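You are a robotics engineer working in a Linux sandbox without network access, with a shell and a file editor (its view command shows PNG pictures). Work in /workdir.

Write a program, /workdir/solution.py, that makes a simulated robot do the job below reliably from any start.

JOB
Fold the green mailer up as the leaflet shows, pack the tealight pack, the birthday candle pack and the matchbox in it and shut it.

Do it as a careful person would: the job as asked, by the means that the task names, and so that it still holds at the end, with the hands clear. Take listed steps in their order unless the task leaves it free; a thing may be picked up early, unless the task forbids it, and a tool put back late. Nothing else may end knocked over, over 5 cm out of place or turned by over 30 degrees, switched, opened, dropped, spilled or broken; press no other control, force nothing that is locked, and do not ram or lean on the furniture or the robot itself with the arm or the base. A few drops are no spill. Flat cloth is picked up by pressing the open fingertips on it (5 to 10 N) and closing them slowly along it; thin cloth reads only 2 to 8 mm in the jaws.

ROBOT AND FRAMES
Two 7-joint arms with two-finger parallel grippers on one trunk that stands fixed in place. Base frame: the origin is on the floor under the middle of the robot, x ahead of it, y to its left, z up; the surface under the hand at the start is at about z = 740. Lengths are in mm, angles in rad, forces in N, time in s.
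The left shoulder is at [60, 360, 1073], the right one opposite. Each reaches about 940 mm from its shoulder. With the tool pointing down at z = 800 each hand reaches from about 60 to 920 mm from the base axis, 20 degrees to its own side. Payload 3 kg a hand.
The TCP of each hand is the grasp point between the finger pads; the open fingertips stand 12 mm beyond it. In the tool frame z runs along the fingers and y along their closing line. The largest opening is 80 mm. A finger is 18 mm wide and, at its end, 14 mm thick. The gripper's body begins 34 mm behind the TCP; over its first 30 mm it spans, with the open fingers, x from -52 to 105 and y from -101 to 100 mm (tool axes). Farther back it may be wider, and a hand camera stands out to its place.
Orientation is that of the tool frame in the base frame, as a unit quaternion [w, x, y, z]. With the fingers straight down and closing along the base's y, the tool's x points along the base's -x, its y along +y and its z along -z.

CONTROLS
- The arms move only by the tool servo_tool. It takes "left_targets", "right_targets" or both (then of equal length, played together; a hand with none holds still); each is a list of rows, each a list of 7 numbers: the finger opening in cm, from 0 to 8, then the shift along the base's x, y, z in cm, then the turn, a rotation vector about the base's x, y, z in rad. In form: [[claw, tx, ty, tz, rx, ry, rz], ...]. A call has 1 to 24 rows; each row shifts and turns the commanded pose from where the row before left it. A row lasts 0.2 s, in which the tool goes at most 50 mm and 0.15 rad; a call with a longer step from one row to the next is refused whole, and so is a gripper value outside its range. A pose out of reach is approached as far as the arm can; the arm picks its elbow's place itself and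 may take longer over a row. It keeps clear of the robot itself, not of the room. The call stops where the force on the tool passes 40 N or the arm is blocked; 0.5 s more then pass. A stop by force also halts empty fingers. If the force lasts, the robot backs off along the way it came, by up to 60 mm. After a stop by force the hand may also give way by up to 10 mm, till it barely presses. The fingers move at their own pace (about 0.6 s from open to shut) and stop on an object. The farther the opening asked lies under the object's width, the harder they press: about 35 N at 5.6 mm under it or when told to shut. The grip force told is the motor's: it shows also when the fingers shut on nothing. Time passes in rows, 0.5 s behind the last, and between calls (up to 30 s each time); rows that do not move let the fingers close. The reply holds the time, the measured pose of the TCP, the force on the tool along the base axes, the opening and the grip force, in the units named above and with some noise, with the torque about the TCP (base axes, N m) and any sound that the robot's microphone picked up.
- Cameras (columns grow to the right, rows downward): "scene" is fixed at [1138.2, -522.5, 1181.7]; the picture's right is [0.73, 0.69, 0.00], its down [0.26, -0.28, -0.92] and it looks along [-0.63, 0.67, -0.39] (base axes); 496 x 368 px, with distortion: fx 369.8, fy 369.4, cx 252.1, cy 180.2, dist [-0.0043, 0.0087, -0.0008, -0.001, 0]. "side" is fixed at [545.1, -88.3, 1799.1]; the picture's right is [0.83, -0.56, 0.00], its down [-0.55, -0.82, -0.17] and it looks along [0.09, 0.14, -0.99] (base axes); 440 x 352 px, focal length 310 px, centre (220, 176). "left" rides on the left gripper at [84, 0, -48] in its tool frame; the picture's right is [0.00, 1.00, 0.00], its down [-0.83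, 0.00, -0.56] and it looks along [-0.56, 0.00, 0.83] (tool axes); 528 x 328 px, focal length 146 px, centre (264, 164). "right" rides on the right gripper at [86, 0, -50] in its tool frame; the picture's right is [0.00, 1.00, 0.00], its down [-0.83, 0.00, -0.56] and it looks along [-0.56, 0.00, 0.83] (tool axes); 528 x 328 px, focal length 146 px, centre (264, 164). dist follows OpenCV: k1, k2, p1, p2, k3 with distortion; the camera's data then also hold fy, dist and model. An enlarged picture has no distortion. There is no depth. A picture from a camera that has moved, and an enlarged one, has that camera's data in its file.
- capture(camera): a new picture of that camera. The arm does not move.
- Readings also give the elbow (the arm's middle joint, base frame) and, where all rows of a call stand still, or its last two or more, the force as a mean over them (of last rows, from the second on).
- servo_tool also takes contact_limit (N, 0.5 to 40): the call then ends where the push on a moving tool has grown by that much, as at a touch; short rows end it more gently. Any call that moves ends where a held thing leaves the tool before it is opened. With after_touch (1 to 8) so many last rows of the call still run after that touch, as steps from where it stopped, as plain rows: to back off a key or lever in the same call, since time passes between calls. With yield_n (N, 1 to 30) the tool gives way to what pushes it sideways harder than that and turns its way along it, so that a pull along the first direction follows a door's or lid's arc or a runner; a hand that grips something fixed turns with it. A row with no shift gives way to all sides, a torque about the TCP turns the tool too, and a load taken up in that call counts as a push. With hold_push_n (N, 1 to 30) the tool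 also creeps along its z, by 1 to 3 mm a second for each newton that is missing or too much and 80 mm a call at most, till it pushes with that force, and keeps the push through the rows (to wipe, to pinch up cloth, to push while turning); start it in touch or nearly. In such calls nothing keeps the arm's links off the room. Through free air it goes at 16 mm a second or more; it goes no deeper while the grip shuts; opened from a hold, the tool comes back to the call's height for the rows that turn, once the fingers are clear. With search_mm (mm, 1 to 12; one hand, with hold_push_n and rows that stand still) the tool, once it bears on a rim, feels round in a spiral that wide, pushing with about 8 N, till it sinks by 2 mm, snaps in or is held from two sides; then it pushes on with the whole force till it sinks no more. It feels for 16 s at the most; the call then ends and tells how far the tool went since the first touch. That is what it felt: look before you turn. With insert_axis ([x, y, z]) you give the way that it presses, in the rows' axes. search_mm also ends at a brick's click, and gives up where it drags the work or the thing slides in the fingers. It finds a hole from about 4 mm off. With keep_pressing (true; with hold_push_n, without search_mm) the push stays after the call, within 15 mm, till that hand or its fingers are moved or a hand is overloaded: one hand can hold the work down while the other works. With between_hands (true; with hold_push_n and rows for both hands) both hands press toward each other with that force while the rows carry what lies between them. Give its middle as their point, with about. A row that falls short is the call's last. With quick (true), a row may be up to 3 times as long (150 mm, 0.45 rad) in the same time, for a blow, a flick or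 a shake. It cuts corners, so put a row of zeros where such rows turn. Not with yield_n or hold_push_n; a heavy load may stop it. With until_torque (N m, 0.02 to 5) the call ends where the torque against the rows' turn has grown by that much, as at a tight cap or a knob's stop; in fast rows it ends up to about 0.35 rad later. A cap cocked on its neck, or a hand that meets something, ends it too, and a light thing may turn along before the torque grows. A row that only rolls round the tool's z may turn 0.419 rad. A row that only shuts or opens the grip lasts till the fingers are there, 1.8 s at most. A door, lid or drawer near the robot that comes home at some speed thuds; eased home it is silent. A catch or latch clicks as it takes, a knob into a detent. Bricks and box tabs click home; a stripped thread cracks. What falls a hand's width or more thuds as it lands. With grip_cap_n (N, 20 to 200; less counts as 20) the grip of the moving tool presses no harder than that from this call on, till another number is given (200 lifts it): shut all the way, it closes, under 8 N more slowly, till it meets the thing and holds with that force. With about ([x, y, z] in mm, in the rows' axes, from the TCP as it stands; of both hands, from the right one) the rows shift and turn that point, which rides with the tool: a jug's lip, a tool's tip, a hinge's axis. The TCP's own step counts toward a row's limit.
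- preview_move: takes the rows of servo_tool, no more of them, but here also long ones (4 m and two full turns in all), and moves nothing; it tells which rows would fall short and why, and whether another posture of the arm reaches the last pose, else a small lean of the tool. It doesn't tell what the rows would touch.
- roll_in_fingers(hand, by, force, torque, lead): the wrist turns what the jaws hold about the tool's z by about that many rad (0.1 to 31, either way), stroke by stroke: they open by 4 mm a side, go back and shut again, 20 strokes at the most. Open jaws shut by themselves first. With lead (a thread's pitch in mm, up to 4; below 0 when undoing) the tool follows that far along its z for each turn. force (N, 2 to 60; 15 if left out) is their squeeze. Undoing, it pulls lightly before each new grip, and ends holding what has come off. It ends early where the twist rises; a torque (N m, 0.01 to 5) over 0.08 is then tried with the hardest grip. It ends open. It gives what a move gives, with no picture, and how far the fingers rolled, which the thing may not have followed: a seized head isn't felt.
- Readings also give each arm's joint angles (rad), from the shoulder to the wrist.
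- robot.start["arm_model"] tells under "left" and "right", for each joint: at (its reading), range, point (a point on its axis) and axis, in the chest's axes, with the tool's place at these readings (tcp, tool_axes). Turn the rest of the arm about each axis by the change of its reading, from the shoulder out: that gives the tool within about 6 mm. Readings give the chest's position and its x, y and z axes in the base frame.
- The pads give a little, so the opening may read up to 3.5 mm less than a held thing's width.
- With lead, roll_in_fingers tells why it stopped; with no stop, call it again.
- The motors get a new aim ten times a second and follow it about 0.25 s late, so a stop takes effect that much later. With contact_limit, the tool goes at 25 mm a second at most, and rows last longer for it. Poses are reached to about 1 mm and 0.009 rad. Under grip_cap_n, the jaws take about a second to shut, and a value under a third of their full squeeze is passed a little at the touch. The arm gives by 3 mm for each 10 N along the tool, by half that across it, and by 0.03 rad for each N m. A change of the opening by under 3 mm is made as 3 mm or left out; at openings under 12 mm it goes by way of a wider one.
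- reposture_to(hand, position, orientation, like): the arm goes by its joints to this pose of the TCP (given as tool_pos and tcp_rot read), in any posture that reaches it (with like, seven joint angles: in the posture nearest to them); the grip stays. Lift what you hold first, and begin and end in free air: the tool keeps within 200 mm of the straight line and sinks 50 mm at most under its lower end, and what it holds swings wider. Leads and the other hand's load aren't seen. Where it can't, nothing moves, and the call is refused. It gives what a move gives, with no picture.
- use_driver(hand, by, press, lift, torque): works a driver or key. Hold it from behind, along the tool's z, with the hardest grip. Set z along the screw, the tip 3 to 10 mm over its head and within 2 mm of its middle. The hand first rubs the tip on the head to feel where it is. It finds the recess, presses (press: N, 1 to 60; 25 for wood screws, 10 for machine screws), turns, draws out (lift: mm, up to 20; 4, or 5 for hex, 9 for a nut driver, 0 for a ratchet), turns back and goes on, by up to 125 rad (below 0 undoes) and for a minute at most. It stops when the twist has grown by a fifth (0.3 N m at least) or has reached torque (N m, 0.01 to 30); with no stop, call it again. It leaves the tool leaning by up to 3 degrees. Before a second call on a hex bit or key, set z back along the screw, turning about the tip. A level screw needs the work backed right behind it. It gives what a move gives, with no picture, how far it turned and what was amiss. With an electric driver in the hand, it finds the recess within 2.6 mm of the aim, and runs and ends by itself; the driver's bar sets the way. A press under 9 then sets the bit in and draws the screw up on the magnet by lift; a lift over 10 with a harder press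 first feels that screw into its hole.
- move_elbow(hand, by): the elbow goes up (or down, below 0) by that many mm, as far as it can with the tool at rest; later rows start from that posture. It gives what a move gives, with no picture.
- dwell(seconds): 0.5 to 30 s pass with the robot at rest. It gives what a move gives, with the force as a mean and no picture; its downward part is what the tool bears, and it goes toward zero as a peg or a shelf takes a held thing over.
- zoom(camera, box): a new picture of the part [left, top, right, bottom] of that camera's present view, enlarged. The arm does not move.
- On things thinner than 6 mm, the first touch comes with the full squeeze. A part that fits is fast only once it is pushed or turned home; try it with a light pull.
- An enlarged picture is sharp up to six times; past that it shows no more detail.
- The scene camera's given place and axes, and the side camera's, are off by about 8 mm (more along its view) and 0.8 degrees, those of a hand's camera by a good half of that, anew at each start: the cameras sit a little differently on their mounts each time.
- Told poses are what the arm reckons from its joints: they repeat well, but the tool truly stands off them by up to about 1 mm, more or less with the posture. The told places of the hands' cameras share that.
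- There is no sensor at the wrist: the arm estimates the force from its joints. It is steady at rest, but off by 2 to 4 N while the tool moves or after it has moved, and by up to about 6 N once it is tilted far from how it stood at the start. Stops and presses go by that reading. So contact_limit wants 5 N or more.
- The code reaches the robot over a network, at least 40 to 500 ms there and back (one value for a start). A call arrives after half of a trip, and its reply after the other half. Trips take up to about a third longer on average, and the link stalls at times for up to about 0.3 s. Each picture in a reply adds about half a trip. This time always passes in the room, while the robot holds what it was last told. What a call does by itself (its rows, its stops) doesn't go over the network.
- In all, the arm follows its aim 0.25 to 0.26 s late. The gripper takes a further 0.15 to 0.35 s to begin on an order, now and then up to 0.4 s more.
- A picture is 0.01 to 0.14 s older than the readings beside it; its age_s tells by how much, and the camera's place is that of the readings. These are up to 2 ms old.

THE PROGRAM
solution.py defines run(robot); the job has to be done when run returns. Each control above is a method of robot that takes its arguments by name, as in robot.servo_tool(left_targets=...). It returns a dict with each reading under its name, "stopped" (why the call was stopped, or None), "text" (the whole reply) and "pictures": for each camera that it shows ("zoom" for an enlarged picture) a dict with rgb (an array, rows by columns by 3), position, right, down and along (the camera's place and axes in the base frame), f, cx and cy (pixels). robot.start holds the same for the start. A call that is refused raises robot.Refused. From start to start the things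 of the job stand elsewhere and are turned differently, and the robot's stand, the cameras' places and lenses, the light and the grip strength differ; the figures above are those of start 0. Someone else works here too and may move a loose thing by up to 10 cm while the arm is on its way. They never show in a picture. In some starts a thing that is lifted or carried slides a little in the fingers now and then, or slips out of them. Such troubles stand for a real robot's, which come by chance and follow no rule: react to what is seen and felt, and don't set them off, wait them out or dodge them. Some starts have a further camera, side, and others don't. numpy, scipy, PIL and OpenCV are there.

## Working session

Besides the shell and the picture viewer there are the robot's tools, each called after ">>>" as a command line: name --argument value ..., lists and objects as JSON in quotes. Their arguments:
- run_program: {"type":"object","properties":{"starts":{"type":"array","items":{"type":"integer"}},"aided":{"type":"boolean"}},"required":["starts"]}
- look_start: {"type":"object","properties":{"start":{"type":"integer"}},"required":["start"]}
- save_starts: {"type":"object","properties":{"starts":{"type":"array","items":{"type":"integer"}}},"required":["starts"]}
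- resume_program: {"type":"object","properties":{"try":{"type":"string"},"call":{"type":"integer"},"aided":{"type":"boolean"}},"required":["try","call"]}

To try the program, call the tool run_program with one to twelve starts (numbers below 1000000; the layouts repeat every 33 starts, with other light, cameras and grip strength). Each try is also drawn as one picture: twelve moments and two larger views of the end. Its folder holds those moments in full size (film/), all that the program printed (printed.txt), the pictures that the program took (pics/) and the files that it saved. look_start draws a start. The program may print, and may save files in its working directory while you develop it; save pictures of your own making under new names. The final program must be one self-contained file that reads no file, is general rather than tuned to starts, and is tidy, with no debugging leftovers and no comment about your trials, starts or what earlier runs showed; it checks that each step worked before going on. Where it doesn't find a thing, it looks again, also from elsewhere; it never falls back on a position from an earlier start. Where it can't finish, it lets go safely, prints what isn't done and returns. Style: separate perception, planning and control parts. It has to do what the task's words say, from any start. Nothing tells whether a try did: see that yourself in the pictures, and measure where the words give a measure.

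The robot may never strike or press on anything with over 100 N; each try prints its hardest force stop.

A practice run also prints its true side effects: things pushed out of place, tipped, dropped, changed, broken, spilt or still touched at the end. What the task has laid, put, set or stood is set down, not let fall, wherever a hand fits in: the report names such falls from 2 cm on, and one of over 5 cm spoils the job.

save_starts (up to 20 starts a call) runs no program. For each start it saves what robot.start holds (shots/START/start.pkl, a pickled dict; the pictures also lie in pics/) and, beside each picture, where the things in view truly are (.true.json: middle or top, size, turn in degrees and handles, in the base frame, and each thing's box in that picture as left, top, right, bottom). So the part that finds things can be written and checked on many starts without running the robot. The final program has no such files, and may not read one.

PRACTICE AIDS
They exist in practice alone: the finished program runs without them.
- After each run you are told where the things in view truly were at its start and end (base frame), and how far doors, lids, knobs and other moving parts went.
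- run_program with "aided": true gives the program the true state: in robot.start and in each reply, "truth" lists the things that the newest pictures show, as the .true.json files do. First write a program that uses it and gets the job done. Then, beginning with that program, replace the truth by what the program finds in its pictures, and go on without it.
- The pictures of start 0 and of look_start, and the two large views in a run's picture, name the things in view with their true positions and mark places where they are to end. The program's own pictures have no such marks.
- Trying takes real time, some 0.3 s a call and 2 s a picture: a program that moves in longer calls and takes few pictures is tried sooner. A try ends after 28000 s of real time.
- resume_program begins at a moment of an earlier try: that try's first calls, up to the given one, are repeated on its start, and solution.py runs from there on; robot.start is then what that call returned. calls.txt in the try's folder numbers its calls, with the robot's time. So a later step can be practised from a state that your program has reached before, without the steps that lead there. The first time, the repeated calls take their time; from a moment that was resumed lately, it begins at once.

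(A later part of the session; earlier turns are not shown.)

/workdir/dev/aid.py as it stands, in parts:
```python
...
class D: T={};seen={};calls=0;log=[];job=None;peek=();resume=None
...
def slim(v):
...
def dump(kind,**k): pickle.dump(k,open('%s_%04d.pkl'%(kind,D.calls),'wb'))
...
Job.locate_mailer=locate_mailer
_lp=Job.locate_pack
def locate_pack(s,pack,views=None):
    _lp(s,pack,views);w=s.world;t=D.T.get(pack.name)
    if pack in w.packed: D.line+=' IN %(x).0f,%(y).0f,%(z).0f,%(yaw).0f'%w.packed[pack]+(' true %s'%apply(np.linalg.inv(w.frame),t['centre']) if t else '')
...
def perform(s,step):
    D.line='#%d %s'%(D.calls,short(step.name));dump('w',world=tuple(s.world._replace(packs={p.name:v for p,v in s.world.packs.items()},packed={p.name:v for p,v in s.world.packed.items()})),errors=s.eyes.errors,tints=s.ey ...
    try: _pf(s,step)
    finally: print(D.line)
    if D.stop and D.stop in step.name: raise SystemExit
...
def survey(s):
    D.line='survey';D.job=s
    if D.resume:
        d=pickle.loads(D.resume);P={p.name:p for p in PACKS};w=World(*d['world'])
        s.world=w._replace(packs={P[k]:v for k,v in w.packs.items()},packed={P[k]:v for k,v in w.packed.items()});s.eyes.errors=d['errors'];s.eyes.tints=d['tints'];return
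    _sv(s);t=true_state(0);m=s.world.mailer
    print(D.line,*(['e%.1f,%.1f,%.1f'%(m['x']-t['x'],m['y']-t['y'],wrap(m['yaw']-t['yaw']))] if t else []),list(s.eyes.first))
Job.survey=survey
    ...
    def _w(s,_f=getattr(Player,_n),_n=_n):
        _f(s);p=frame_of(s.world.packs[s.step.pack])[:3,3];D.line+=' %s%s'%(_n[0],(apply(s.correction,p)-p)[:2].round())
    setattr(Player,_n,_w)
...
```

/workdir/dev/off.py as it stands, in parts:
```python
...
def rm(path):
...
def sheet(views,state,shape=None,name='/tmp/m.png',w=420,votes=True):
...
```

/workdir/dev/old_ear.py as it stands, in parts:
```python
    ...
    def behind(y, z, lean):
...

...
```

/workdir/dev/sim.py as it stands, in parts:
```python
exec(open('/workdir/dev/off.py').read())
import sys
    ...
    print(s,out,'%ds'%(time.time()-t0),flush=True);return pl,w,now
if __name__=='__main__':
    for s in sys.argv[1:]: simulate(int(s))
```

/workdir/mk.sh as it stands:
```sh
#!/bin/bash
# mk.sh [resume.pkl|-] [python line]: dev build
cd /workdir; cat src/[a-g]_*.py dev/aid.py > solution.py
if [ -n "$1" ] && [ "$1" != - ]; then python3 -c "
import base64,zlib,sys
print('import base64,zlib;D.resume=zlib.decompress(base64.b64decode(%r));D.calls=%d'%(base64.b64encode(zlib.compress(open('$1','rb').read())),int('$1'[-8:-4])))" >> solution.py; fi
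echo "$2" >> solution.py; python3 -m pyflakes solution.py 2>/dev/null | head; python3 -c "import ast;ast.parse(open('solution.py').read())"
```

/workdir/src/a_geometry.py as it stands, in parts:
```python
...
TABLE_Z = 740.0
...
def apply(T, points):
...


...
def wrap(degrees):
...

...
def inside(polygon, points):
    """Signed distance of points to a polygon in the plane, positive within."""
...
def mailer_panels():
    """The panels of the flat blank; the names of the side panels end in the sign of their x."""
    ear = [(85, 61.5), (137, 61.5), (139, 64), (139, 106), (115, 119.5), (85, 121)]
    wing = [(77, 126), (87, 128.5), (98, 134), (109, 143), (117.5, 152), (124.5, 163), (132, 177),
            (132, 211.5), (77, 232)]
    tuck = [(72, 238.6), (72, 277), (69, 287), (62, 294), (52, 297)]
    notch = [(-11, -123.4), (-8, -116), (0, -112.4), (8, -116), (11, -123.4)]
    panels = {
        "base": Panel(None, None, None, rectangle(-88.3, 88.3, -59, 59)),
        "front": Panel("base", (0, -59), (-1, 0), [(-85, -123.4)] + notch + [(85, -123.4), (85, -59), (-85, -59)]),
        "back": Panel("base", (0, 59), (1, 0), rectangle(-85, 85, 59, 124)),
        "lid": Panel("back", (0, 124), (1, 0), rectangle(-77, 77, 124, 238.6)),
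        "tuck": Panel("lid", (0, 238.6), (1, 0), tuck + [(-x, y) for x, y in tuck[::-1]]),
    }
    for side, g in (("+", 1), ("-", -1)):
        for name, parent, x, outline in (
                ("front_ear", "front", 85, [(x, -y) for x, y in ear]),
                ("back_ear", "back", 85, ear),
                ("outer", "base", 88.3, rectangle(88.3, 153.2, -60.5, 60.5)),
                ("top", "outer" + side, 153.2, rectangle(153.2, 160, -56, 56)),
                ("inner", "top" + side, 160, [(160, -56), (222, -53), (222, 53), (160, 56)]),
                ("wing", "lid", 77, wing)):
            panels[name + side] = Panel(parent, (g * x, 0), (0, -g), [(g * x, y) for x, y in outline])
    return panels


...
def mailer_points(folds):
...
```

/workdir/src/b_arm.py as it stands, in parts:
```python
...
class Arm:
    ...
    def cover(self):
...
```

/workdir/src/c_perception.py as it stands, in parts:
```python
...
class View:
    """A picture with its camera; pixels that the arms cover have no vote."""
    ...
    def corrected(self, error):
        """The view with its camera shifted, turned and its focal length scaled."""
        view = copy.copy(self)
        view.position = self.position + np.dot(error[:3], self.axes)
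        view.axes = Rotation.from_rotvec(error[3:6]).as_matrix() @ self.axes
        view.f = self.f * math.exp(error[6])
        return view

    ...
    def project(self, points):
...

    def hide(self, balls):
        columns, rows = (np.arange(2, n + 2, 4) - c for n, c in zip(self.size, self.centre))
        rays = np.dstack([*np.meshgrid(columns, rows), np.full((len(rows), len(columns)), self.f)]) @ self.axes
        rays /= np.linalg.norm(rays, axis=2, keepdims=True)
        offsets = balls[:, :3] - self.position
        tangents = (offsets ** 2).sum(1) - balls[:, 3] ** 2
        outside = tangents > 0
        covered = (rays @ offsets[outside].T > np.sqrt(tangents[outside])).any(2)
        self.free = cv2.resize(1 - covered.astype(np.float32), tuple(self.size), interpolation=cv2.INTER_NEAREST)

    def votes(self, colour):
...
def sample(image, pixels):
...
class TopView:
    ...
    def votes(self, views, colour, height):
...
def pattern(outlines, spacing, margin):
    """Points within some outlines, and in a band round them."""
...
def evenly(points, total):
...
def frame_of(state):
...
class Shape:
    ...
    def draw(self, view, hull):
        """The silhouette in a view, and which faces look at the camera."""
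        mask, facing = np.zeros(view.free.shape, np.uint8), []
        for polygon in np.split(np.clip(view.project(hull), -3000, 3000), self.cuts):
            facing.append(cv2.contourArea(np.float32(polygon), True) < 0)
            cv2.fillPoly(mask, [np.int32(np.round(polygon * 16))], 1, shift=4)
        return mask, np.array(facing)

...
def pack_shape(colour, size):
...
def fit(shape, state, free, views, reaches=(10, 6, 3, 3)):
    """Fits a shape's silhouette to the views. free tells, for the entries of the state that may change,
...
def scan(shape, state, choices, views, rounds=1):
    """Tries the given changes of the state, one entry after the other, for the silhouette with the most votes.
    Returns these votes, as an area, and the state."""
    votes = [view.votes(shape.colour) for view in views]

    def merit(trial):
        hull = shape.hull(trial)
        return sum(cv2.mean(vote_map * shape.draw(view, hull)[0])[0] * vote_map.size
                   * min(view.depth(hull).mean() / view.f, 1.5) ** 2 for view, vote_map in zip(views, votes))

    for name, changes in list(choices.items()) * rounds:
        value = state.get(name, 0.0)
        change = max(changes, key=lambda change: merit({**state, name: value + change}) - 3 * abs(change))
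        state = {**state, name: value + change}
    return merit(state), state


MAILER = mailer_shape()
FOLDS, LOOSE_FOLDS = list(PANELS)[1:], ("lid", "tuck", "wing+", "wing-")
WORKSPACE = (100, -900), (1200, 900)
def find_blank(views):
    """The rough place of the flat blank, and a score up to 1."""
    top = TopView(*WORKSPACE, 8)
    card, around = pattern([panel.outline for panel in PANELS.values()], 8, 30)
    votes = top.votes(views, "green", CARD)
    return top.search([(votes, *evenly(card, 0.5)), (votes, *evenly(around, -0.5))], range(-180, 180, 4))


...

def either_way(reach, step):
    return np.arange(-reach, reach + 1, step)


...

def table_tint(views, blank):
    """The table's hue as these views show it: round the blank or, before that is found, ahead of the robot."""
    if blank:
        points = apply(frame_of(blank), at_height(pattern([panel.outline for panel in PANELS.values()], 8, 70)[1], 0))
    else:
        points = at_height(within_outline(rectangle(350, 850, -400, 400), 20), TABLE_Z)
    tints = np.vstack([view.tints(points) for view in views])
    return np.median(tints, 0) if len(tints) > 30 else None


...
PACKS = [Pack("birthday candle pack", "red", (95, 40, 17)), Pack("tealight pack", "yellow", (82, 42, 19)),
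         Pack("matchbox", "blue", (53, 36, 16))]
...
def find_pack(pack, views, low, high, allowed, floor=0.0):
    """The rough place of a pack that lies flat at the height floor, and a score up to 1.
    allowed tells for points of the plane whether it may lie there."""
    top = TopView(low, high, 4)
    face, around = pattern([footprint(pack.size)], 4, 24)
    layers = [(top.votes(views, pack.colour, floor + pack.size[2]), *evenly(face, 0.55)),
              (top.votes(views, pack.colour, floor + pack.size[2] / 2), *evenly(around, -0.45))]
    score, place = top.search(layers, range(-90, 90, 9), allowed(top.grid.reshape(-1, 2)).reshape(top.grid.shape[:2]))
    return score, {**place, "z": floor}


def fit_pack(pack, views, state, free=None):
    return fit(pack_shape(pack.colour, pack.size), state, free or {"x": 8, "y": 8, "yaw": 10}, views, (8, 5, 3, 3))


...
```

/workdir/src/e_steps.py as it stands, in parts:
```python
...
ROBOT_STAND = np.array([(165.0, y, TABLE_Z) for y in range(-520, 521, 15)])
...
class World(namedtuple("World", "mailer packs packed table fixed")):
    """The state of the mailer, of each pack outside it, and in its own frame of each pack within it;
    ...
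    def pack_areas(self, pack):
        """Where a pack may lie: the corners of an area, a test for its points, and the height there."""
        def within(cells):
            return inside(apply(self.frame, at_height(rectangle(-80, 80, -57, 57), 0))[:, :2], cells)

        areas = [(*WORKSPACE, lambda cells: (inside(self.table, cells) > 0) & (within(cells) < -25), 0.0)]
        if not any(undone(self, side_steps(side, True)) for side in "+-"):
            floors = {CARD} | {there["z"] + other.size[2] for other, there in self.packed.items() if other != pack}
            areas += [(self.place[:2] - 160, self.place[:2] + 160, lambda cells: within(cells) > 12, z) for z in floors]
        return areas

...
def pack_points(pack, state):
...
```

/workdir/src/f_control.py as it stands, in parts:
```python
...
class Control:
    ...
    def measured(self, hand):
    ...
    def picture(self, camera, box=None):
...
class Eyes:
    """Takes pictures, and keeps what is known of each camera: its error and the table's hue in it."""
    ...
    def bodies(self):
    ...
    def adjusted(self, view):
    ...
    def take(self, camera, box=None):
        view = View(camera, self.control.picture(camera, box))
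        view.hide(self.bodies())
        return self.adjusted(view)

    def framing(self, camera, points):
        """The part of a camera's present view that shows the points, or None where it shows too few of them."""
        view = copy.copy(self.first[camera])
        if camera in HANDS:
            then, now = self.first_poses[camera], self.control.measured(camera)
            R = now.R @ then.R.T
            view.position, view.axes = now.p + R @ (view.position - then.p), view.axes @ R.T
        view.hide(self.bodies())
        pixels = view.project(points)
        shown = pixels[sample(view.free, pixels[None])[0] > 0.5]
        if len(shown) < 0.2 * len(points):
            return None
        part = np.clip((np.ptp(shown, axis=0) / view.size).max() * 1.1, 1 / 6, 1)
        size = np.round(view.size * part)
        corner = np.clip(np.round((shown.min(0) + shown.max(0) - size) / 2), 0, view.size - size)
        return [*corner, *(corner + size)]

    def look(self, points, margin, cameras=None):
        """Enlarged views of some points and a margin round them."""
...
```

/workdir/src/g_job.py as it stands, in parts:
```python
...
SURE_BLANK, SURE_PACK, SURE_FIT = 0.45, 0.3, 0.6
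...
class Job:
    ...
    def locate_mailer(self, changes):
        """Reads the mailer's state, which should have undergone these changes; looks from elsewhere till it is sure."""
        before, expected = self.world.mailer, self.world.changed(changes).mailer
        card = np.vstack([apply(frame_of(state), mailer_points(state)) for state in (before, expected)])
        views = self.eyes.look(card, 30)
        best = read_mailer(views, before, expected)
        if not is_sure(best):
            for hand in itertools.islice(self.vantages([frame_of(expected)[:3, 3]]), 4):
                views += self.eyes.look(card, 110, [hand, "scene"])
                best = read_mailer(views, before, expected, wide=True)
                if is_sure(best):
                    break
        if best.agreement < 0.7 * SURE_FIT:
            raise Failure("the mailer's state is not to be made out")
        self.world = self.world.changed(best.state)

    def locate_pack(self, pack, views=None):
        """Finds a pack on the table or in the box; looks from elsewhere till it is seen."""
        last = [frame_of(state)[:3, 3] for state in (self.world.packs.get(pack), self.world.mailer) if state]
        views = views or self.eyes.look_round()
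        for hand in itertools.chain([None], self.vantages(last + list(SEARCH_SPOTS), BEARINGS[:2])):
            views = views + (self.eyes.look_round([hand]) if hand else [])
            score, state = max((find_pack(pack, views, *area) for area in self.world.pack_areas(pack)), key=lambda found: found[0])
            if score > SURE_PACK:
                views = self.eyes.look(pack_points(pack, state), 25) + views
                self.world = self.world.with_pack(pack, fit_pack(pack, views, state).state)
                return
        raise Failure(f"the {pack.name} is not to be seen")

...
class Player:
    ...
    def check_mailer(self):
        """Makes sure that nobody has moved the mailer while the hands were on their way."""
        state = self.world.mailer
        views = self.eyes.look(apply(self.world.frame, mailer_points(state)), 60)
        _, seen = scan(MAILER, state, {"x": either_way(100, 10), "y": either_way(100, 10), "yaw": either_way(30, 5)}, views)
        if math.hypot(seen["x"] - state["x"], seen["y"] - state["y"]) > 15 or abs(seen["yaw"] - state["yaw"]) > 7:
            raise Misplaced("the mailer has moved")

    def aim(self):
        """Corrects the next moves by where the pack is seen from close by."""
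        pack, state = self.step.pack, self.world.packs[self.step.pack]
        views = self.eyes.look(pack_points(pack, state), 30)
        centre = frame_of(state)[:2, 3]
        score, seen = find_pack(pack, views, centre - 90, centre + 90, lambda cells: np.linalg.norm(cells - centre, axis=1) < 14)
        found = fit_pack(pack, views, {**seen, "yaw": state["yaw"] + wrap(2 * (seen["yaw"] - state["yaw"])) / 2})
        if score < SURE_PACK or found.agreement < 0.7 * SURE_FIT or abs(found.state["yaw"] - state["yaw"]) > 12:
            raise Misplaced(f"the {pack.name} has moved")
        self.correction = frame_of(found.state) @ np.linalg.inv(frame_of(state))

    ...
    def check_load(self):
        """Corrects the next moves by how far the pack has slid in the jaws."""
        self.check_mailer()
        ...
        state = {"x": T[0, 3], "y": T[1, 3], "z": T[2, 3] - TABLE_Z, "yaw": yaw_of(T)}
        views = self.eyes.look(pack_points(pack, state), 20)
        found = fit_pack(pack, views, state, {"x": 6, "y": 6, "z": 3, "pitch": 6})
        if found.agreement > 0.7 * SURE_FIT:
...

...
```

View /tmp/m.png

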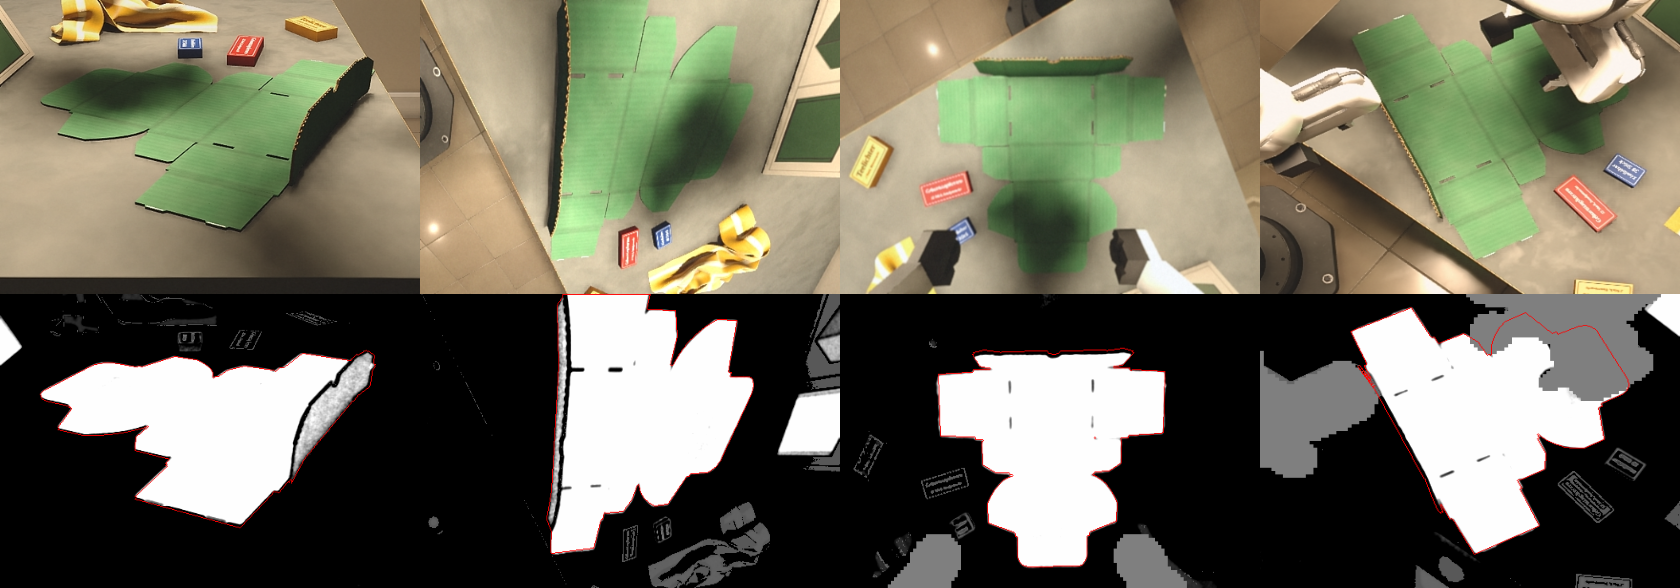

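```bash
cd /workdir && python3 - <<'E'
p='src/c_perception.py';s=open(p).read()
s=s.replace('''            cv2.fillPoly(mask, [np.int32(np.round(polygon * 16))], 1, shift=4)''','''            if facing[-1]:
                cv2.fillPoly(mask, [np.int32(np.round(polygon * 16))], 1, shift=4)''')
s=s.replace('''    """Tries the given changes of the state, one entry after the other, for the silhouette with the most votes.''','''    """Tries the given values, one entry of the state after the other, for the silhouette with the most votes.''')
s=s.replace('''    for name, changes in list(choices.items()) * rounds:
        value = state.get(name, 0.0)
        change = max(changes, key=lambda change: merit({**state, name: value + change}) - 3 * abs(change))
        state = {**state, name: value + change}
    return merit(state), state
''','''    first = state
    for name, values in list(choices.items()) * rounds:
        state = {**state, name: max(values, key=lambda value: merit({**state, name: value}) - 3 * abs(value - first[name]))}
    return merit(state), state
''')
a=s.index("def either_way");b=s.index("def table_tint")
s=s[:a]+'''def around(value, reach, step):
    return value + np.arange(-reach, reach + 1, step)


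def places_near(state, shift, angle, step):
    return {"x": around(state["x"], shift, step), "y": around(state["y"], shift, step), "yaw": around(state["yaw"], angle, step / 2)}


def read_mailer(views, before, expected, wide=False):
    """The mailer's place and folds after a step that should have changed it from before to expected."""
    changed = [name for name in FOLDS if abs(expected[name] - before[name]) > 3]
    angles = {name: around(expected[name], 24, 6) for name in FOLDS if wide}
    for name in changed:
        values = around(expected[name], 120, 6)
        angles[name] = values[(values > min(before[name], expected[name]) - 20) & (values < max(before[name], expected[name]) + 20)]
    guesses = []
    for guess, doubt in ((expected, 0), (before, 150)):
        places = places_near(guess, 120, 45, 6) if wide else places_near(guess, 24, 6, 4)
        merit, state = scan(MAILER, guess, {**places, **angles}, views, 3 if wide else 2)
        guesses.append((merit - doubt, state))
    free = {"x": 8, "y": 8, "yaw": 3, **{name: 8 if name in changed or name in LOOSE_FOLDS else 3 for name in FOLDS}}
    return fit(MAILER, max(guesses, key=lambda guess: guess[0])[1], free, views)


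'''+s[b:]
s=s.replace('''    card, around = pattern(''','''    card, band = pattern(''').replace("(votes, *evenly(around, -0.5))","(votes, *evenly(band, -0.5))").replace("face, around = pattern","face, band = pattern").replace("*evenly(around, -0.45)","*evenly(band, -0.45)")
open(p,'w').write(s)
p='src/g_job.py';s=open(p).read()
s=s.replace('''{"x": either_way(100, 10), "y": either_way(100, 10), "yaw": either_way(30, 5)}''','''places_near(state, 100, 30, 10)''')
open(p,'w').write(s)
E
cat > dev/rmtest.py <<'E'
exec(open('/workdir/dev/off.py').read())
import sys
def ab(n): return n.replace('front_ear','fe').replace('back_ear','be').replace('outer','o').replace('inner','i').replace('top','t').replace('wing','w').replace('front','F').replace('back','B')
def test(f,fix=True):
    d=rm(f);t=d['truth'];b,e=d['before'],d['expected']
    if fix and b['front']>120: b['front']=e['front']=85
    t0=time.time();r=read_mailer(d['views'],b,e,d['wide']);m=r.state
    print(f[14:].replace('start',''),'ok%.2f n%d s%.1f'%(r.agreement,r.points,max(r.spread['x'],r.spread['y'])),t and 'e%.1f,%.1f,%.1f'%(m['x']-t['x'],m['y']-t['y'],wrap(m['yaw']-t['yaw'])),*['%s=%.0f/%.0f'%(ab(n),m[n],t.get(n,999)) for n in FOLDS if abs(m[n]-t.get(n,m[n]))>4 or abs(e[n]-b[n])>8],'%.1fs'%(time.time()-t0));return d,r
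if __name__=='__main__':
    for a in sys.argv[1:]:
        for f in sorted(glob.glob('/workdir/runs/%s/rm_*.pkl'%a)): test(f)
E
python3 dev/rmtest.py 078_start8; ./mk.sh
```

```text
078_8/rm_0084.pkl ok0.93 n883 s0.2 e0.5,-0.3,0.0 F=86/86 0.5s
078_8/rm_0110.pkl ok0.79 n545 s0.3 e0.7,0.8,-0.1 w-=61/62 0.5s
078_8/rm_0136.pkl ok0.90 n680 s0.3 e0.4,0.1,-0.1 B=79/79 lid=-10/-11 fe-=-1/-7 w-=45/47 0.4s
```

>>> run_program --starts '[8]' --aided true

```text
start 8: the program ran to its end; ended at 894 s after 521 calls; force stops 0; side effects: none; picture: runs/079_start8/film.png
truly, at the start (base frame, mm): green mailer middle [536.0, 137.0, 741.0], turned -71.0 degrees; tealight pack middle [744.0, -168.0, 749.0], turned 167.0 degrees; green mailer inside top [540.0, 139.0, 743.0], turned -71.0 degrees; birthday candle pack middle [743.0, -15.0, 748.0], turned 124.0 degrees; matchbox middle [812.0, 34.0, 748.0], turned 137.0 degrees; green mailer left back ear middle [586.0, 272.0, 741.0], turned to 0.0 degrees (shut 90.0, open 0.0); green mailer left wall top middle [486.0, 286.0, 741.0], turned to 0.0 degrees (shut 90.0, open 0.0); green mailer left outer wall middle [498.0, 252.0, 741.0], turned to -0.0 degrees (shut 90.0, open 0.0); green mailer left inner wall middle [475.0, 319.0, 741.0], turned to 0.0 degrees (shut 90.0, open 0.0); green mailer left lid wing middle [676.0, 292.0, 741.0], turned to 0.0 degrees (shut 90.0, open 0.0); green mailer back wall middle [623.0, 167.0, 741.0], turned to -0.0 degrees (shut 90.0, open 0.0); green mailer right inner wall middle [598.0, -45.0, 741.0], turned to 0.0 degrees (shut 90.0, open 0.0); green mailer left front ear middle [415.0, 214.0, 741.0], turned to -0.0 degrees (shut 90.0, open 0.0); green mailer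 right wall top middle [587.0, -11.0, 741.0], turned to 0.0 degrees (shut 90.0, open 0.0); green mailer lid middle [708.0, 196.0, 741.0], turned to -0.0 degrees (shut 90.0, open 0.0); green mailer right outer wall middle [575.0, 23.0, 741.0], turned to -0.0 degrees (shut 90.0, open 0.0)
truly, at the end (base frame, mm): green mailer middle [561.0, 119.0, 741.0], turned -74.0 degrees; tealight pack middle [744.0, -168.0, 749.0], turned 167.0 degrees; green mailer inside top [565.0, 121.0, 743.0], turned -74.0 degrees; birthday candle pack middle [743.0, -15.0, 748.0], turned 124.0 degrees; matchbox middle [812.0, 34.0, 748.0], turned 137.0 degrees; green mailer tuck flap middle [650.0, 145.0, 946.0], turned to -1.2 degrees (shut 90.0, open 0.0); green mailer right lid wing middle [659.0, 42.0, 863.0], turned to 0.2 degrees (shut 90.0, open 0.0); green mailer right wall top middle [584.0, 38.0, 807.0], turned to 83.6 degrees (shut 90.0, open 0.0); green mailer lid middle [631.0, 140.0, 862.0], turned to -12.4 degrees (shut 90.0, open 0.0); green mailer right inner wall middle [583.0, 41.0, 775.0], turned to 95.7 degrees (shut 90.0, open 0.0); green mailer right outer wall middle [585.0, 34.0, 774.0], turned to 89.6 degrees (shut 90.0, open 0.0); green mailer left lid wing middle [586.0, 211.0, 868.0], turned to 79.7 degrees (shut 90.0, open 0.0); green mailer right back ear middle [616.0, 47.0, 773.0], turned to 89.5 degrees (shut 90.0, open 0.0); green mailer front wall middle [504.0, 103.0, 774.0], turned to 90.6 degrees (shut 90.0, open 0.0); green mailer back wall middle [618.0, 136.0, 774.0], turned to 89.3 degrees (shut 90.0, open 0.0); green mailer left wall top middle [537.0, 201.0, 807.0], turned to 88.8 degrees (shut 90.0, open 0.0)
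truly, parts that move: green mailer left back ear turns from 90 (shut) to 0 (open) degrees: 0 at the start, -9.3 to 116.5 on the way, 89.5 at the end; green mailer left wall top turns from 90 (shut) to 0 (open) degrees: 0 at the start, -0.3 to 89.7 on the way, 88.8 at the end; green mailer left outer wall turns from 90 (shut) to 0 (open) degrees: -0 at the start, -0 to 90.1 on the way, 89.6 at the end; green mailer left inner wall turns from 90 (shut) to 0 (open) degrees: 0 at the start, 0 to 115.4 on the way, 90.5 at the end; green mailer left lid wing turns from 90 (shut) to 0 (open) degrees: 0 at the start, 0 to 131.1 on the way, 79.7 at the end; green mailer back wall turns from 90 (shut) to 0 (open) degrees: -0 at the start, -0 to 106.1 on the way, 89.3 at the end; green mailer right inner wall turns from 90 (shut) to 0 (open) degrees: 0 at the start, 0 to 130.1 on the way, 95.7 at the end; green mailer left front ear turns from 90 (shut) to 0 (open) degrees: -0 at the start, -19.6 to 125.1 on the way, 89.5 at the end
survey p0,-0,-0 p-1,1,-0 p-0,0,0 e0.7,0.3,-0.3 ['scene', 'right', 'left', 'side']
#49 front r1.0 ok0.92 e1,-0,-0 F=86
#83 a wing l0.6 ok0.81 e1,1,-0 w-=62
#109 back l0.7 ok0.88 e1,0,-0 B=79 lid=-9 w-=45
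#136 backE+ r1.0 ok0.91 e0,0,-0 be+=71
#157 frontE+ r1.1 ok0.90 e-0,1,-0 fe+=85/75
#176 raise+ r0.9 ok0.85 e1,-0,-0 o+=46 i+=38/36
#207 roll+ r1.0 ok0.79 e0,0,-0 B=90 be+=82/90 o+=88/90 t+=94/89 i+=94/90
#245 >backE- r1.1 ok0.86 e0,1,-0 at 560,60,-86
#262 backE- l1.0 ok0.85 e0,1,0 be-=63/66 w-=62/69
#286 frontE- l1.0 ok0.78 e0,1,0 fe-=71/73
#310 raise- l1.0 ok0.67 e1,1,0 t+=93/84 fe-=70/86 be-=63/83 o-=45/43 t-=7/20 i-=37/25 w-=77
#342 roll- l1.0 ok0.71 e0,1,-0 t+=93/84 fe-=87/90 be-=84/90 o-=89 t-=94/89 i-=91
Trying to pack the tealight pack: the tealight pack has moved.
#380 pack tealight r1.1 ok0.80 e-1,1,-0 be+=83/90 t+=94/84 p241,277,80
#401 >pack candle r1.1 ok0.78 e1,1,-1 at 561,120,-74 t+=94/84 t-=97/89
Trying to pack the birthday candle pack: the birthday candle pack has moved.
#418 pack candle r1.0 ok0.76 e0,1,-1 t+=95/84 t-=97/89 p1,0,-1
Trying to pack the birthday candle pack: the birthday candle pack has moved.
#443 pack candle r1.0 ok0.77 e0,0,-0 t+=94/84 t-=97/89 p1,0,-1
Trying to pack the birthday candle pack: the birthday candle pack has moved.
#469 pack candle r1.0 ok0.76 e0,1,-0 t+=94/84 t-=98/89 p1,1,-1
Trying to pack the birthday candle pack: the birthday candle pack has moved.
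#495 pack candle r1.0 ok0.75 e0,0,-0 be+=83/90 t+=95/84 t-=98/89 p1,0,-1
Stopped: could not pack the birthday candle pack. Still to do: pack the birthday candle pack, pack the tealight pack, pack the matchbox, fold the wing+, fold the wing-, fold the tuck flap, shut the lid.
```

```bash
cd /workdir && python3 - <<'E'
p='dev/aid.py';s=open(p).read()
s=s.replace('''_lp=Job.locate_pack
def locate_pack(s,pack,views=None):
    _lp(s,pack,views);w=s.world''','''D.views=[]
_tk=Eyes.take
def take(s,camera,box=None):
    v=_tk(s,camera,box);D.views.append(slim(v));return v
Eyes.take=take
def wt(w): return tuple(w._replace(packs={p.name:v for p,v in w.packs.items()},packed={p.name:v for p,v in w.packed.items()}))
_lp=Job.locate_pack
def locate_pack(s,pack,views=None):
    D.views=[];w0=wt(s.world)
    try: _lp(s,pack,views)
    finally: dump('lp',views=D.views+[slim(v) for v in views or []],world=w0,pack=pack.name,truth=D.T.get(pack.name))
    w=s.world''')
s=s.replace('''        _f(s);p=frame_of''','''        D.views=[]
        try: _f(s)
        finally: dump(_n[0]*2,views=D.views,world=wt(s.world),pack=s.step.pack.name,truth=D.T.get(s.step.pack.name),pose=tuple(s.control.measured(s.hand)),load=s.load)
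        p=frame_of''')
s=s.replace("world=tuple(s.world._replace(packs={p.name:v for p,v in s.world.packs.items()},packed={p.name:v for p,v in s.world.packed.items()}))","world=wt(s.world)")
open(p,'w').write(s)
E
cat >> dev/off.py <<'E'
def wld(t):
    P={p.name:p for p in PACKS};w=World(*t);return w._replace(packs={P[k]:v for k,v in w.packs.items()},packed={P[k]:v for k,v in w.packed.items()})
PK={p.name:p for p in PACKS}
E
./mk.sh runs/079_start8/w_0380.pkl "D.stop='pack'"; sed -n 378,382p runs/079_start8/calls.txt | cut -c1-100
```

```text
378 712.0 s zoom
379 712.4 s zoom
380 712.8 s zoom
381 716.8 s reposture_to
382 718.9 s reposture_to
```

>>> resume_program --try "079_start8" --call 380 --aided true

```text
start 8: the program ran to its end; ended at 739 s after 25 calls; force stops 0; side effects: none; picture: runs/080_start8/film.png
truly, at the start (base frame, mm): green mailer middle [536.0, 137.0, 741.0], turned -71.0 degrees; tealight pack middle [744.0, -168.0, 749.0], turned 167.0 degrees; green mailer inside top [540.0, 139.0, 743.0], turned -71.0 degrees; birthday candle pack middle [743.0, -15.0, 748.0], turned 124.0 degrees; matchbox middle [812.0, 34.0, 748.0], turned 137.0 degrees; green mailer left back ear middle [586.0, 272.0, 741.0], turned to 0.0 degrees (shut 90.0, open 0.0); green mailer left wall top middle [486.0, 286.0, 741.0], turned to 0.0 degrees (shut 90.0, open 0.0); green mailer left outer wall middle [498.0, 252.0, 741.0], turned to -0.0 degrees (shut 90.0, open 0.0); green mailer left inner wall middle [475.0, 319.0, 741.0], turned to 0.0 degrees (shut 90.0, open 0.0); green mailer left lid wing middle [676.0, 292.0, 741.0], turned to 0.0 degrees (shut 90.0, open 0.0); green mailer back wall middle [623.0, 167.0, 741.0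], turned to -0.0 degrees (shut 90.0, open 0.0); green mailer right inner wall middle [598.0, -45.0, 741.0], turned to 0.0 degrees (shut 90.0, open 0.0); green mailer left front ear middle [415.0, 214.0, 741.0], turned to -0.0 degrees (shut 90.0, open 0.0); green mailer right wall top middle [587.0, -11.0, 741.0], turned to 0.0 degrees (shut 90.0, open 0.0); green mailer lid middle [708.0, 196.0, 741.0], turned to -0.0 degrees (shut 90.0, open 0.0); green mailer right outer wall middle [575.0, 23.0, 741.0], turned to -0.0 degrees (shut 90.0, open 0.0)
truly, at the end (base frame, mm): green mailer middle [565.0, 50.0, 741.0], turned -88.0 degrees; tealight pack middle [744.0, -168.0, 749.0], turned 167.0 degrees; green mailer inside top [569.0, 50.0, 743.0], turned -88.0 degrees; birthday candle pack middle [743.0, -15.0, 748.0], turned 124.0 degrees; matchbox middle [812.0, 34.0, 748.0], turned 137.0 degrees; green mailer right lid wing middle [641.0, -49.0, 863.0], turned to 0.2 degrees (shut 90.0, open 0.0); green mailer right wall top middle [567.0, -35.0, 807.0], turned to 83.6 degrees (shut 90.0, open 0.0); green mailer tuck flap middle [659.0, 53.0, 946.0], turned to -1.2 degrees (shut 90.0, open 0.0); green mailer right outer wall middle [567.0, -38.0, 774.0], turned to 89.6 degrees (shut 90.0, open 0.0); green mailer right inner wall middle [567.0, -31.0, 775.0], turned to 95.7 degrees (shut 90.0, open 0.0); green mailer lid middle [638.0, 52.0, 862.0], turned to -12.6 degrees (shut 90.0, open 0.0); green mailer front wall middle [506.0, 48.0, 774.0], turned to 90.0 degrees (shut 90.0, open 0.0); green mailer left lid wing middle [613.0, 133.0, 868.0], turned to 79.9 degrees (shut 90.0, open 0.0); green mailer back wall middle [624.0, 52.0, 774.0], turned to 89.0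 degrees (shut 90.0, open 0.0); green mailer left wall top middle [563.0, 135.0, 807.0], turned to 88.9 degrees (shut 90.0, open 0.0); green mailer left inner wall middle [563.0, 131.0, 775.0], turned to 90.5 degrees (shut 90.0, open 0.0)
truly, parts that move: green mailer left back ear turns from 90 (shut) to 0 (open) degrees: 0 at the start, -9.3 to 116.5 on the way, 89.5 at the end; green mailer left wall top turns from 90 (shut) to 0 (open) degrees: 0 at the start, -0.3 to 89.7 on the way, 88.9 at the end; green mailer left outer wall turns from 90 (shut) to 0 (open) degrees: -0 at the start, -0 to 90.1 on the way, 89.6 at the end; green mailer left inner wall turns from 90 (shut) to 0 (open) degrees: 0 at the start, 0 to 115.4 on the way, 90.5 at the end; green mailer left lid wing turns from 90 (shut) to 0 (open) degrees: 0 at the start, 0 to 131.1 on the way, 79.9 at the end; green mailer back wall turns from 90 (shut) to 0 (open) degrees: -0 at the start, -0 to 106.1 on the way, 89 at the end; green mailer right inner wall turns from 90 (shut) to 0 (open) degrees: 0 at the start, 0 to 130.1 on the way, 95.7 at the end; green mailer left front ear turns from 90 (shut) to 0 (open) degrees: -0 at the start, -19.6 to 125.1 on the way, 89.5 at the end
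Trying to pack the tealight pack: the tealight pack has moved.
#384 pack tealight r1.1 ok0.79 e-1,1,-0 be+=83/90 t+=94/84 t-=96/89 p241,277,79
```

```bash
cd /workdir && cat > /tmp/t.py <<'E'
exec(open('/workdir/dev/off.py').read())
d=rm(glob.glob('/workdir/runs/080_start8/aa_*.pkl')[0]);w=wld(d['world']);pack=PK[d['pack']];state=w.packs[pack];V=d['views']
centre=frame_of(state)[:2,3]
score,seen=find_pack(pack,V,centre-90,centre+90,lambda cells: np.linalg.norm(cells-centre,axis=1)<14);print(state,score,seen)
f=fit_pack(pack,V,{**seen, "yaw": state["yaw"] + wrap(2 * (seen["yaw"] - state["yaw"])) / 2});print(f)
sheet(V,state,pack_shape(pack.colour,pack.size),'/tmp/a.png')
d=rm(glob.glob('/workdir/runs/080_start8/lp_*.pkl')[0]);V=d['views'][:4]
for a in w.pack_areas(pack): print(find_pack(pack,V,*a))
sheet(V,state,pack_shape(pack.colour,pack.size),'/tmp/b.png')
cv2.imwrite('/tmp/m.png',np.vstack([cv2.resize(cv2.imread(x),(1500,525)) for x in('/tmp/a.png','/tmp/b.png')]))
E
python3 /tmp/t.py
```

```text
{'x': np.float64(743.3380249807306), 'y': np.float64(-166.9981270065457), 'yaw': np.float64(-13.20827283737632), 'z': 0.0} 0.19583812355995178 {'x': np.float64(745.3380249807306), 'y': np.float64(-168.9981270065457), 'yaw': -9.0, 'z': 0.0}
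Fit(state={'x': np.float64(741.335382590364), 'y': np.float64(-166.30628038857026), 'yaw': np.float64(-12.727484979510418), 'z': 0.0}, spread={'x': np.float64(0.8126151515286538), 'y': np.float64(0.48812493173611904), 'yaw': np.float64(0.8743422050227422)}, agreement=np.float64(0.32460732984293195), points=62)
(0.4771571755409241, {'x': np.int64(980), 'y': np.int64(116), 'yaw': 72.0, 'z': 0.0})
(0.02069804072380066, {'x': np.float64(521.5070173995426), 'y': np.float64(58.86663703551227), 'yaw': -81.0, 'z': 3.0})
```

View /tmp/m.png

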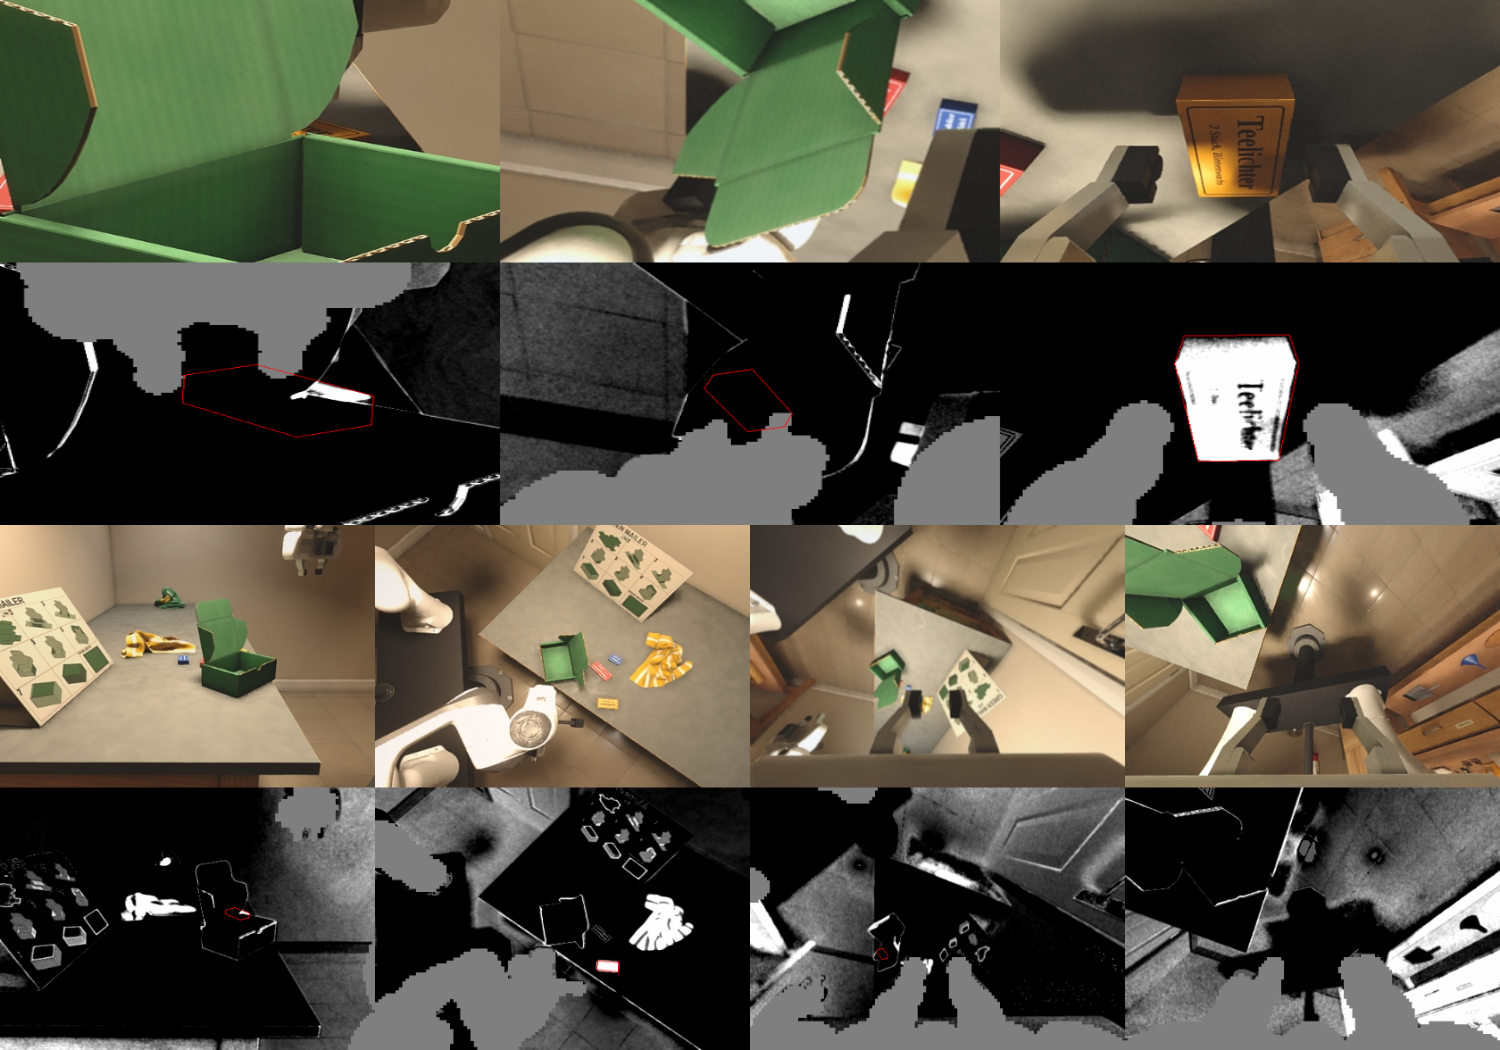

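```bash
cd /workdir && python3 - <<'E'
p='src/c_perception.py';s=open(p).read()
s=s.replace('''    def hide(self, balls):
        columns''','''    def behind(self, balls):
        """The view without what some balls (x, y, z, radius) cover."""
        columns''')
s=s.replace('''        self.free = cv2.resize(1 - covered.astype(np.float32), tuple(self.size), interpolation=cv2.INTER_NEAREST)
''','''        view = copy.copy(self)
        view.free = self.free * cv2.resize(np.float32(~covered), tuple(self.size), interpolation=cv2.INTER_NEAREST)
        return view
''')
s=s.replace('''def fit_pack(''','''def past_mailer(views, mailer, height):
    """The views without those parts of the mailer that may hide a thing of this height."""
    points = apply(frame_of(mailer), mailer_points(mailer))
    points = points[points[:, 2] > TABLE_Z + height + 8]
    return [view.behind(np.c_[points, np.full(len(points), 12.0)]) for view in views]


def fit_pack(''')
open(p,'w').write(s)
p='src/f_control.py';s=open(p).read()
s=s.replace('''        view = View(camera, self.control.picture(camera, box))
        view.hide(self.bodies())
        return self.adjusted(view)''','''        return self.adjusted(View(camera, self.control.picture(camera, box)).behind(self.bodies()))''')
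s=s.replace('''        view.hide(self.bodies())
        pixels = view.project(points)
        shown = pixels[sample(view.free, pixels[None])[0] > 0.5]''','''        pixels = view.project(points)
        shown = pixels[sample(view.behind(self.bodies()).free, pixels[None])[0] > 0.5]''')
open(p,'w').write(s)
p='src/g_job.py';s=open(p).read()
s=s.replace('''            score, state = max((find_pack(pack, views, *area) for area in self.world.pack_areas(pack)), key=lambda found: found[0])
            if score > SURE_PACK:
                views = self.eyes.look(pack_points(pack, state), 25) + views
''','''            score, state = max((find_pack(pack, past_mailer(views, mailer, area[-1] + pack.size[2]), *area)
                                for area in self.world.pack_areas(pack)), key=lambda found: found[0])
            if score > SURE_PACK:
                views = past_mailer(self.eyes.look(pack_points(pack, state), 25) + views, mailer, state["z"] + pack.size[2])
''')
s=s.replace('''        last = [frame_of(state)[:3, 3] for state in (self.world.packs.get(pack), self.world.mailer) if state]''','''        mailer = self.world.mailer
        last = [frame_of(state)[:3, 3] for state in (mailer, self.world.packs.get(pack)) if state]''')
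s=s.replace('''        views = self.eyes.look(pack_points(pack, state), 30)
''','''        views = past_mailer(self.eyes.look(pack_points(pack, state), 30), self.world.mailer, pack.size[2])
''')
s=s.replace('''        views = self.eyes.look(pack_points(pack, state), 20)
''','''        views = past_mailer(self.eyes.look(pack_points(pack, state), 20), self.world.mailer, state["z"] + pack.size[2])
''')
open(p,'w').write(s)
p='src/e_steps.py';s=open(p).read()
s=s.replace('''        areas = [(*WORKSPACE, lambda cells: (inside(self.table, cells) > 0) & (within(cells) < -25), 0.0)]''','''        def free(cells):
            apart = spatial.cKDTree(np.vstack([self.fixed, ROBOT_STAND])[:, :2]).query(cells, distance_upper_bound=20)[0] > 20
            return apart & (inside(self.table, cells) > 0) & (within(cells) < -25)

        areas = [(*WORKSPACE, free, 0.0)]''')
open(p,'w').write(s)
E
grep -n "hide(" dev/*.py src/*.py; ./mk.sh runs/079_start8/w_0380.pkl
```

```text
dev/off.py:74:        w=View(v['cam'],v['pic']);w.hide(np.vstack([arms[h].body(v['q'][h],Pose(*v['tool'][h])) for h in HANDS]));w.tag=v['tag'];V.append(w)
dev/off.py:89:        w=View(cam,p);w.hide(np.vstack([a.body(np.array(st[h+'_joint angles']),a.pose(np.array(st[h+'_joint angles']),80)) for h,a in arms.items()]));V.append(w)
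```

>>> resume_program --try "079_start8" --call 380 --aided true

```text
start 8: the program ran to its end; ended at 928 s after 189 calls; force stops 0; side effects: none; picture: runs/081_start8/film.png
truly, at the start (base frame, mm): green mailer middle [536.0, 137.0, 741.0], turned -71.0 degrees; tealight pack middle [744.0, -168.0, 749.0], turned 167.0 degrees; green mailer inside top [540.0, 139.0, 743.0], turned -71.0 degrees; birthday candle pack middle [743.0, -15.0, 748.0], turned 124.0 degrees; matchbox middle [812.0, 34.0, 748.0], turned 137.0 degrees; green mailer left back ear middle [586.0, 272.0, 741.0], turned to 0.0 degrees (shut 90.0, open 0.0); green mailer left wall top middle [486.0, 286.0, 741.0], turned to 0.0 degrees (shut 90.0, open 0.0); green mailer left outer wall middle [498.0, 252.0, 741.0], turned to -0.0 degrees (shut 90.0, open 0.0); green mailer left inner wall middle [475.0, 319.0, 741.0], turned to 0.0 degrees (shut 90.0, open 0.0); green mailer left lid wing middle [676.0, 292.0, 741.0], turned to 0.0 degrees (shut 90.0, open 0.0); green mailer back wall middle [623.0, 167.0, 741.0], turned to -0.0 degrees (shut 90.0, open 0.0); green mailer right inner wall middle [598.0, -45.0, 741.0], turned to 0.0 degrees (shut 90.0, open 0.0); green mailer left front ear middle [415.0, 214.0, 741.0], turned to -0.0 degrees (shut 90.0, open 0.0); green mailer right wall top middle [587.0, -11.0, 741.0], turned to 0.0 degrees (shut 90.0, open 0.0); green mailer lid middle [708.0, 196.0, 741.0], turned to -0.0 degrees (shut 90.0, open 0.0); green mailer right outer wall middle [575.0, 23.0, 741.0], turned to -0.0 degrees (shut 90.0, open 0.0)
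truly, at the end (base frame, mm): green mailer middle [511.0, 120.0, 741.0], turned -74.0 degrees; tealight pack middle [521.0, 100.0, 752.0], turned 16.0 degrees; green mailer inside top [515.0, 121.0, 743.0], turned -74.0 degrees; birthday candle pack middle [507.0, 145.0, 751.0], turned 16.0 degrees; matchbox middle [812.0, 34.0, 748.0], turned 137.0 degrees; green mailer tuck flap middle [600.0, 145.0, 946.0], turned to -1.2 degrees (shut 90.0, open 0.0); green mailer right lid wing middle [609.0, 42.0, 863.0], turned to 0.2 degrees (shut 90.0, open 0.0); green mailer lid middle [581.0, 140.0, 862.0], turned to -12.3 degrees (shut 90.0, open 0.0); green mailer right wall top middle [534.0, 38.0, 807.0], turned to 83.6 degrees (shut 90.0, open 0.0); green mailer right back ear middle [566.0, 47.0, 773.0], turned to 89.5 degrees (shut 90.0, open 0.0); green mailer left lid wing middle [536.0, 211.0, 868.0], turned to 79.7 degrees (shut 90.0, open 0.0); green mailer right outer wall middle [535.0, 34.0, 774.0], turned to 89.6 degrees (shut 90.0, open 0.0); green mailer right inner wall middle [533.0, 41.0, 775.0], turned to 95.8 degrees (shut 90.0, open 0.0); green mailer back wall middle [568.0, 136.0, 774.0], turned to 89.3 degrees (shut 90.0, open 0.0); green mailer left wall top middle [488.0, 202.0, 807.0], turned to 88.8 degrees (shut 90.0, open 0.0); green mailer front wall middle [454.0, 103.0, 774.0], turned to 90.1 degrees (shut 90.0, open 0.0)
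truly, parts that move: green mailer left back ear turns from 90 (shut) to 0 (open) degrees: 0 at the start, 0 to 89.5 on the way, 89.5 at the end; green mailer left wall top turns from 90 (shut) to 0 (open) degrees: 0 at the start, 0 to 88.9 on the way, 88.8 at the end; green mailer left outer wall turns from 90 (shut) to 0 (open) degrees: -0 at the start, -0 to 89.6 on the way, 89.6 at the end; green mailer left inner wall turns from 90 (shut) to 0 (open) degrees: 0 at the start, 0 to 90.5 on the way, 90.5 at the end; green mailer left lid wing turns from 90 (shut) to 0 (open) degrees: 0 at the start, 0 to 79.9 on the way, 79.7 at the end; green mailer back wall turns from 90 (shut) to 0 (open) degrees: -0 at the start, -0 to 89.3 on the way, 89.3 at the end; green mailer right inner wall turns from 90 (shut) to 0 (open) degrees: 0 at the start, 0 to 95.8 on the way, 95.8 at the end; green mailer left front ear turns from 90 (shut) to 0 (open) degrees: -0 at the start, -0 to 89.5 on the way, 89.5 at the end
#384 pack tealight r1.1 a[-0.  1.] c[1. 0.] ok0.80 e0,1,-1 t+=93/84 t-=96/89 IN 23,4,3,91 true [23.4  3.7 12. ]
#421 >pack candle r1.1 ok0.81 e-0,2,-1 at 559,119,-74 t+=94/84 t-=96/89
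#438 pack candle r1.0 a[-0.  3.] c[1. 0.] ok0.67 e-0,1,-0 t+=94/84 fe-=82/90 t-=97/89 IN -25,3,3,90 true [-25.1   3.4  11. ]
#475 >move matchbox r1.1 ok0.83 e0,1,-0 at 511,120,-74 t+=94/84 t-=97/89
Trying to move the matchbox: the matchbox has moved.
#492 move matchbox r0.6 ok0.83 e0,1,-0 t+=94/84 t-=97/89 p-0,-0,0
Trying to move the matchbox: the matchbox has moved.
#512 move matchbox r0.6 ok0.82 e0,1,-0 t+=94/84 t-=97/89 p-0,-0,0
Trying to move the matchbox: the matchbox has moved.
#531 move matchbox r0.6 ok0.82 e0,1,-0 t+=94/84 t-=98/89 p-0,-0,0
Trying to move the matchbox: the matchbox has moved.
#550 move matchbox r0.6 ok0.83 e0,1,-0 t+=94/84 t-=98/89 p-0,-0,0
Stopped: could not move the matchbox. Still to do: pack the matchbox, fold the wing+, fold the wing-, fold the tuck flap, shut the lid.
```

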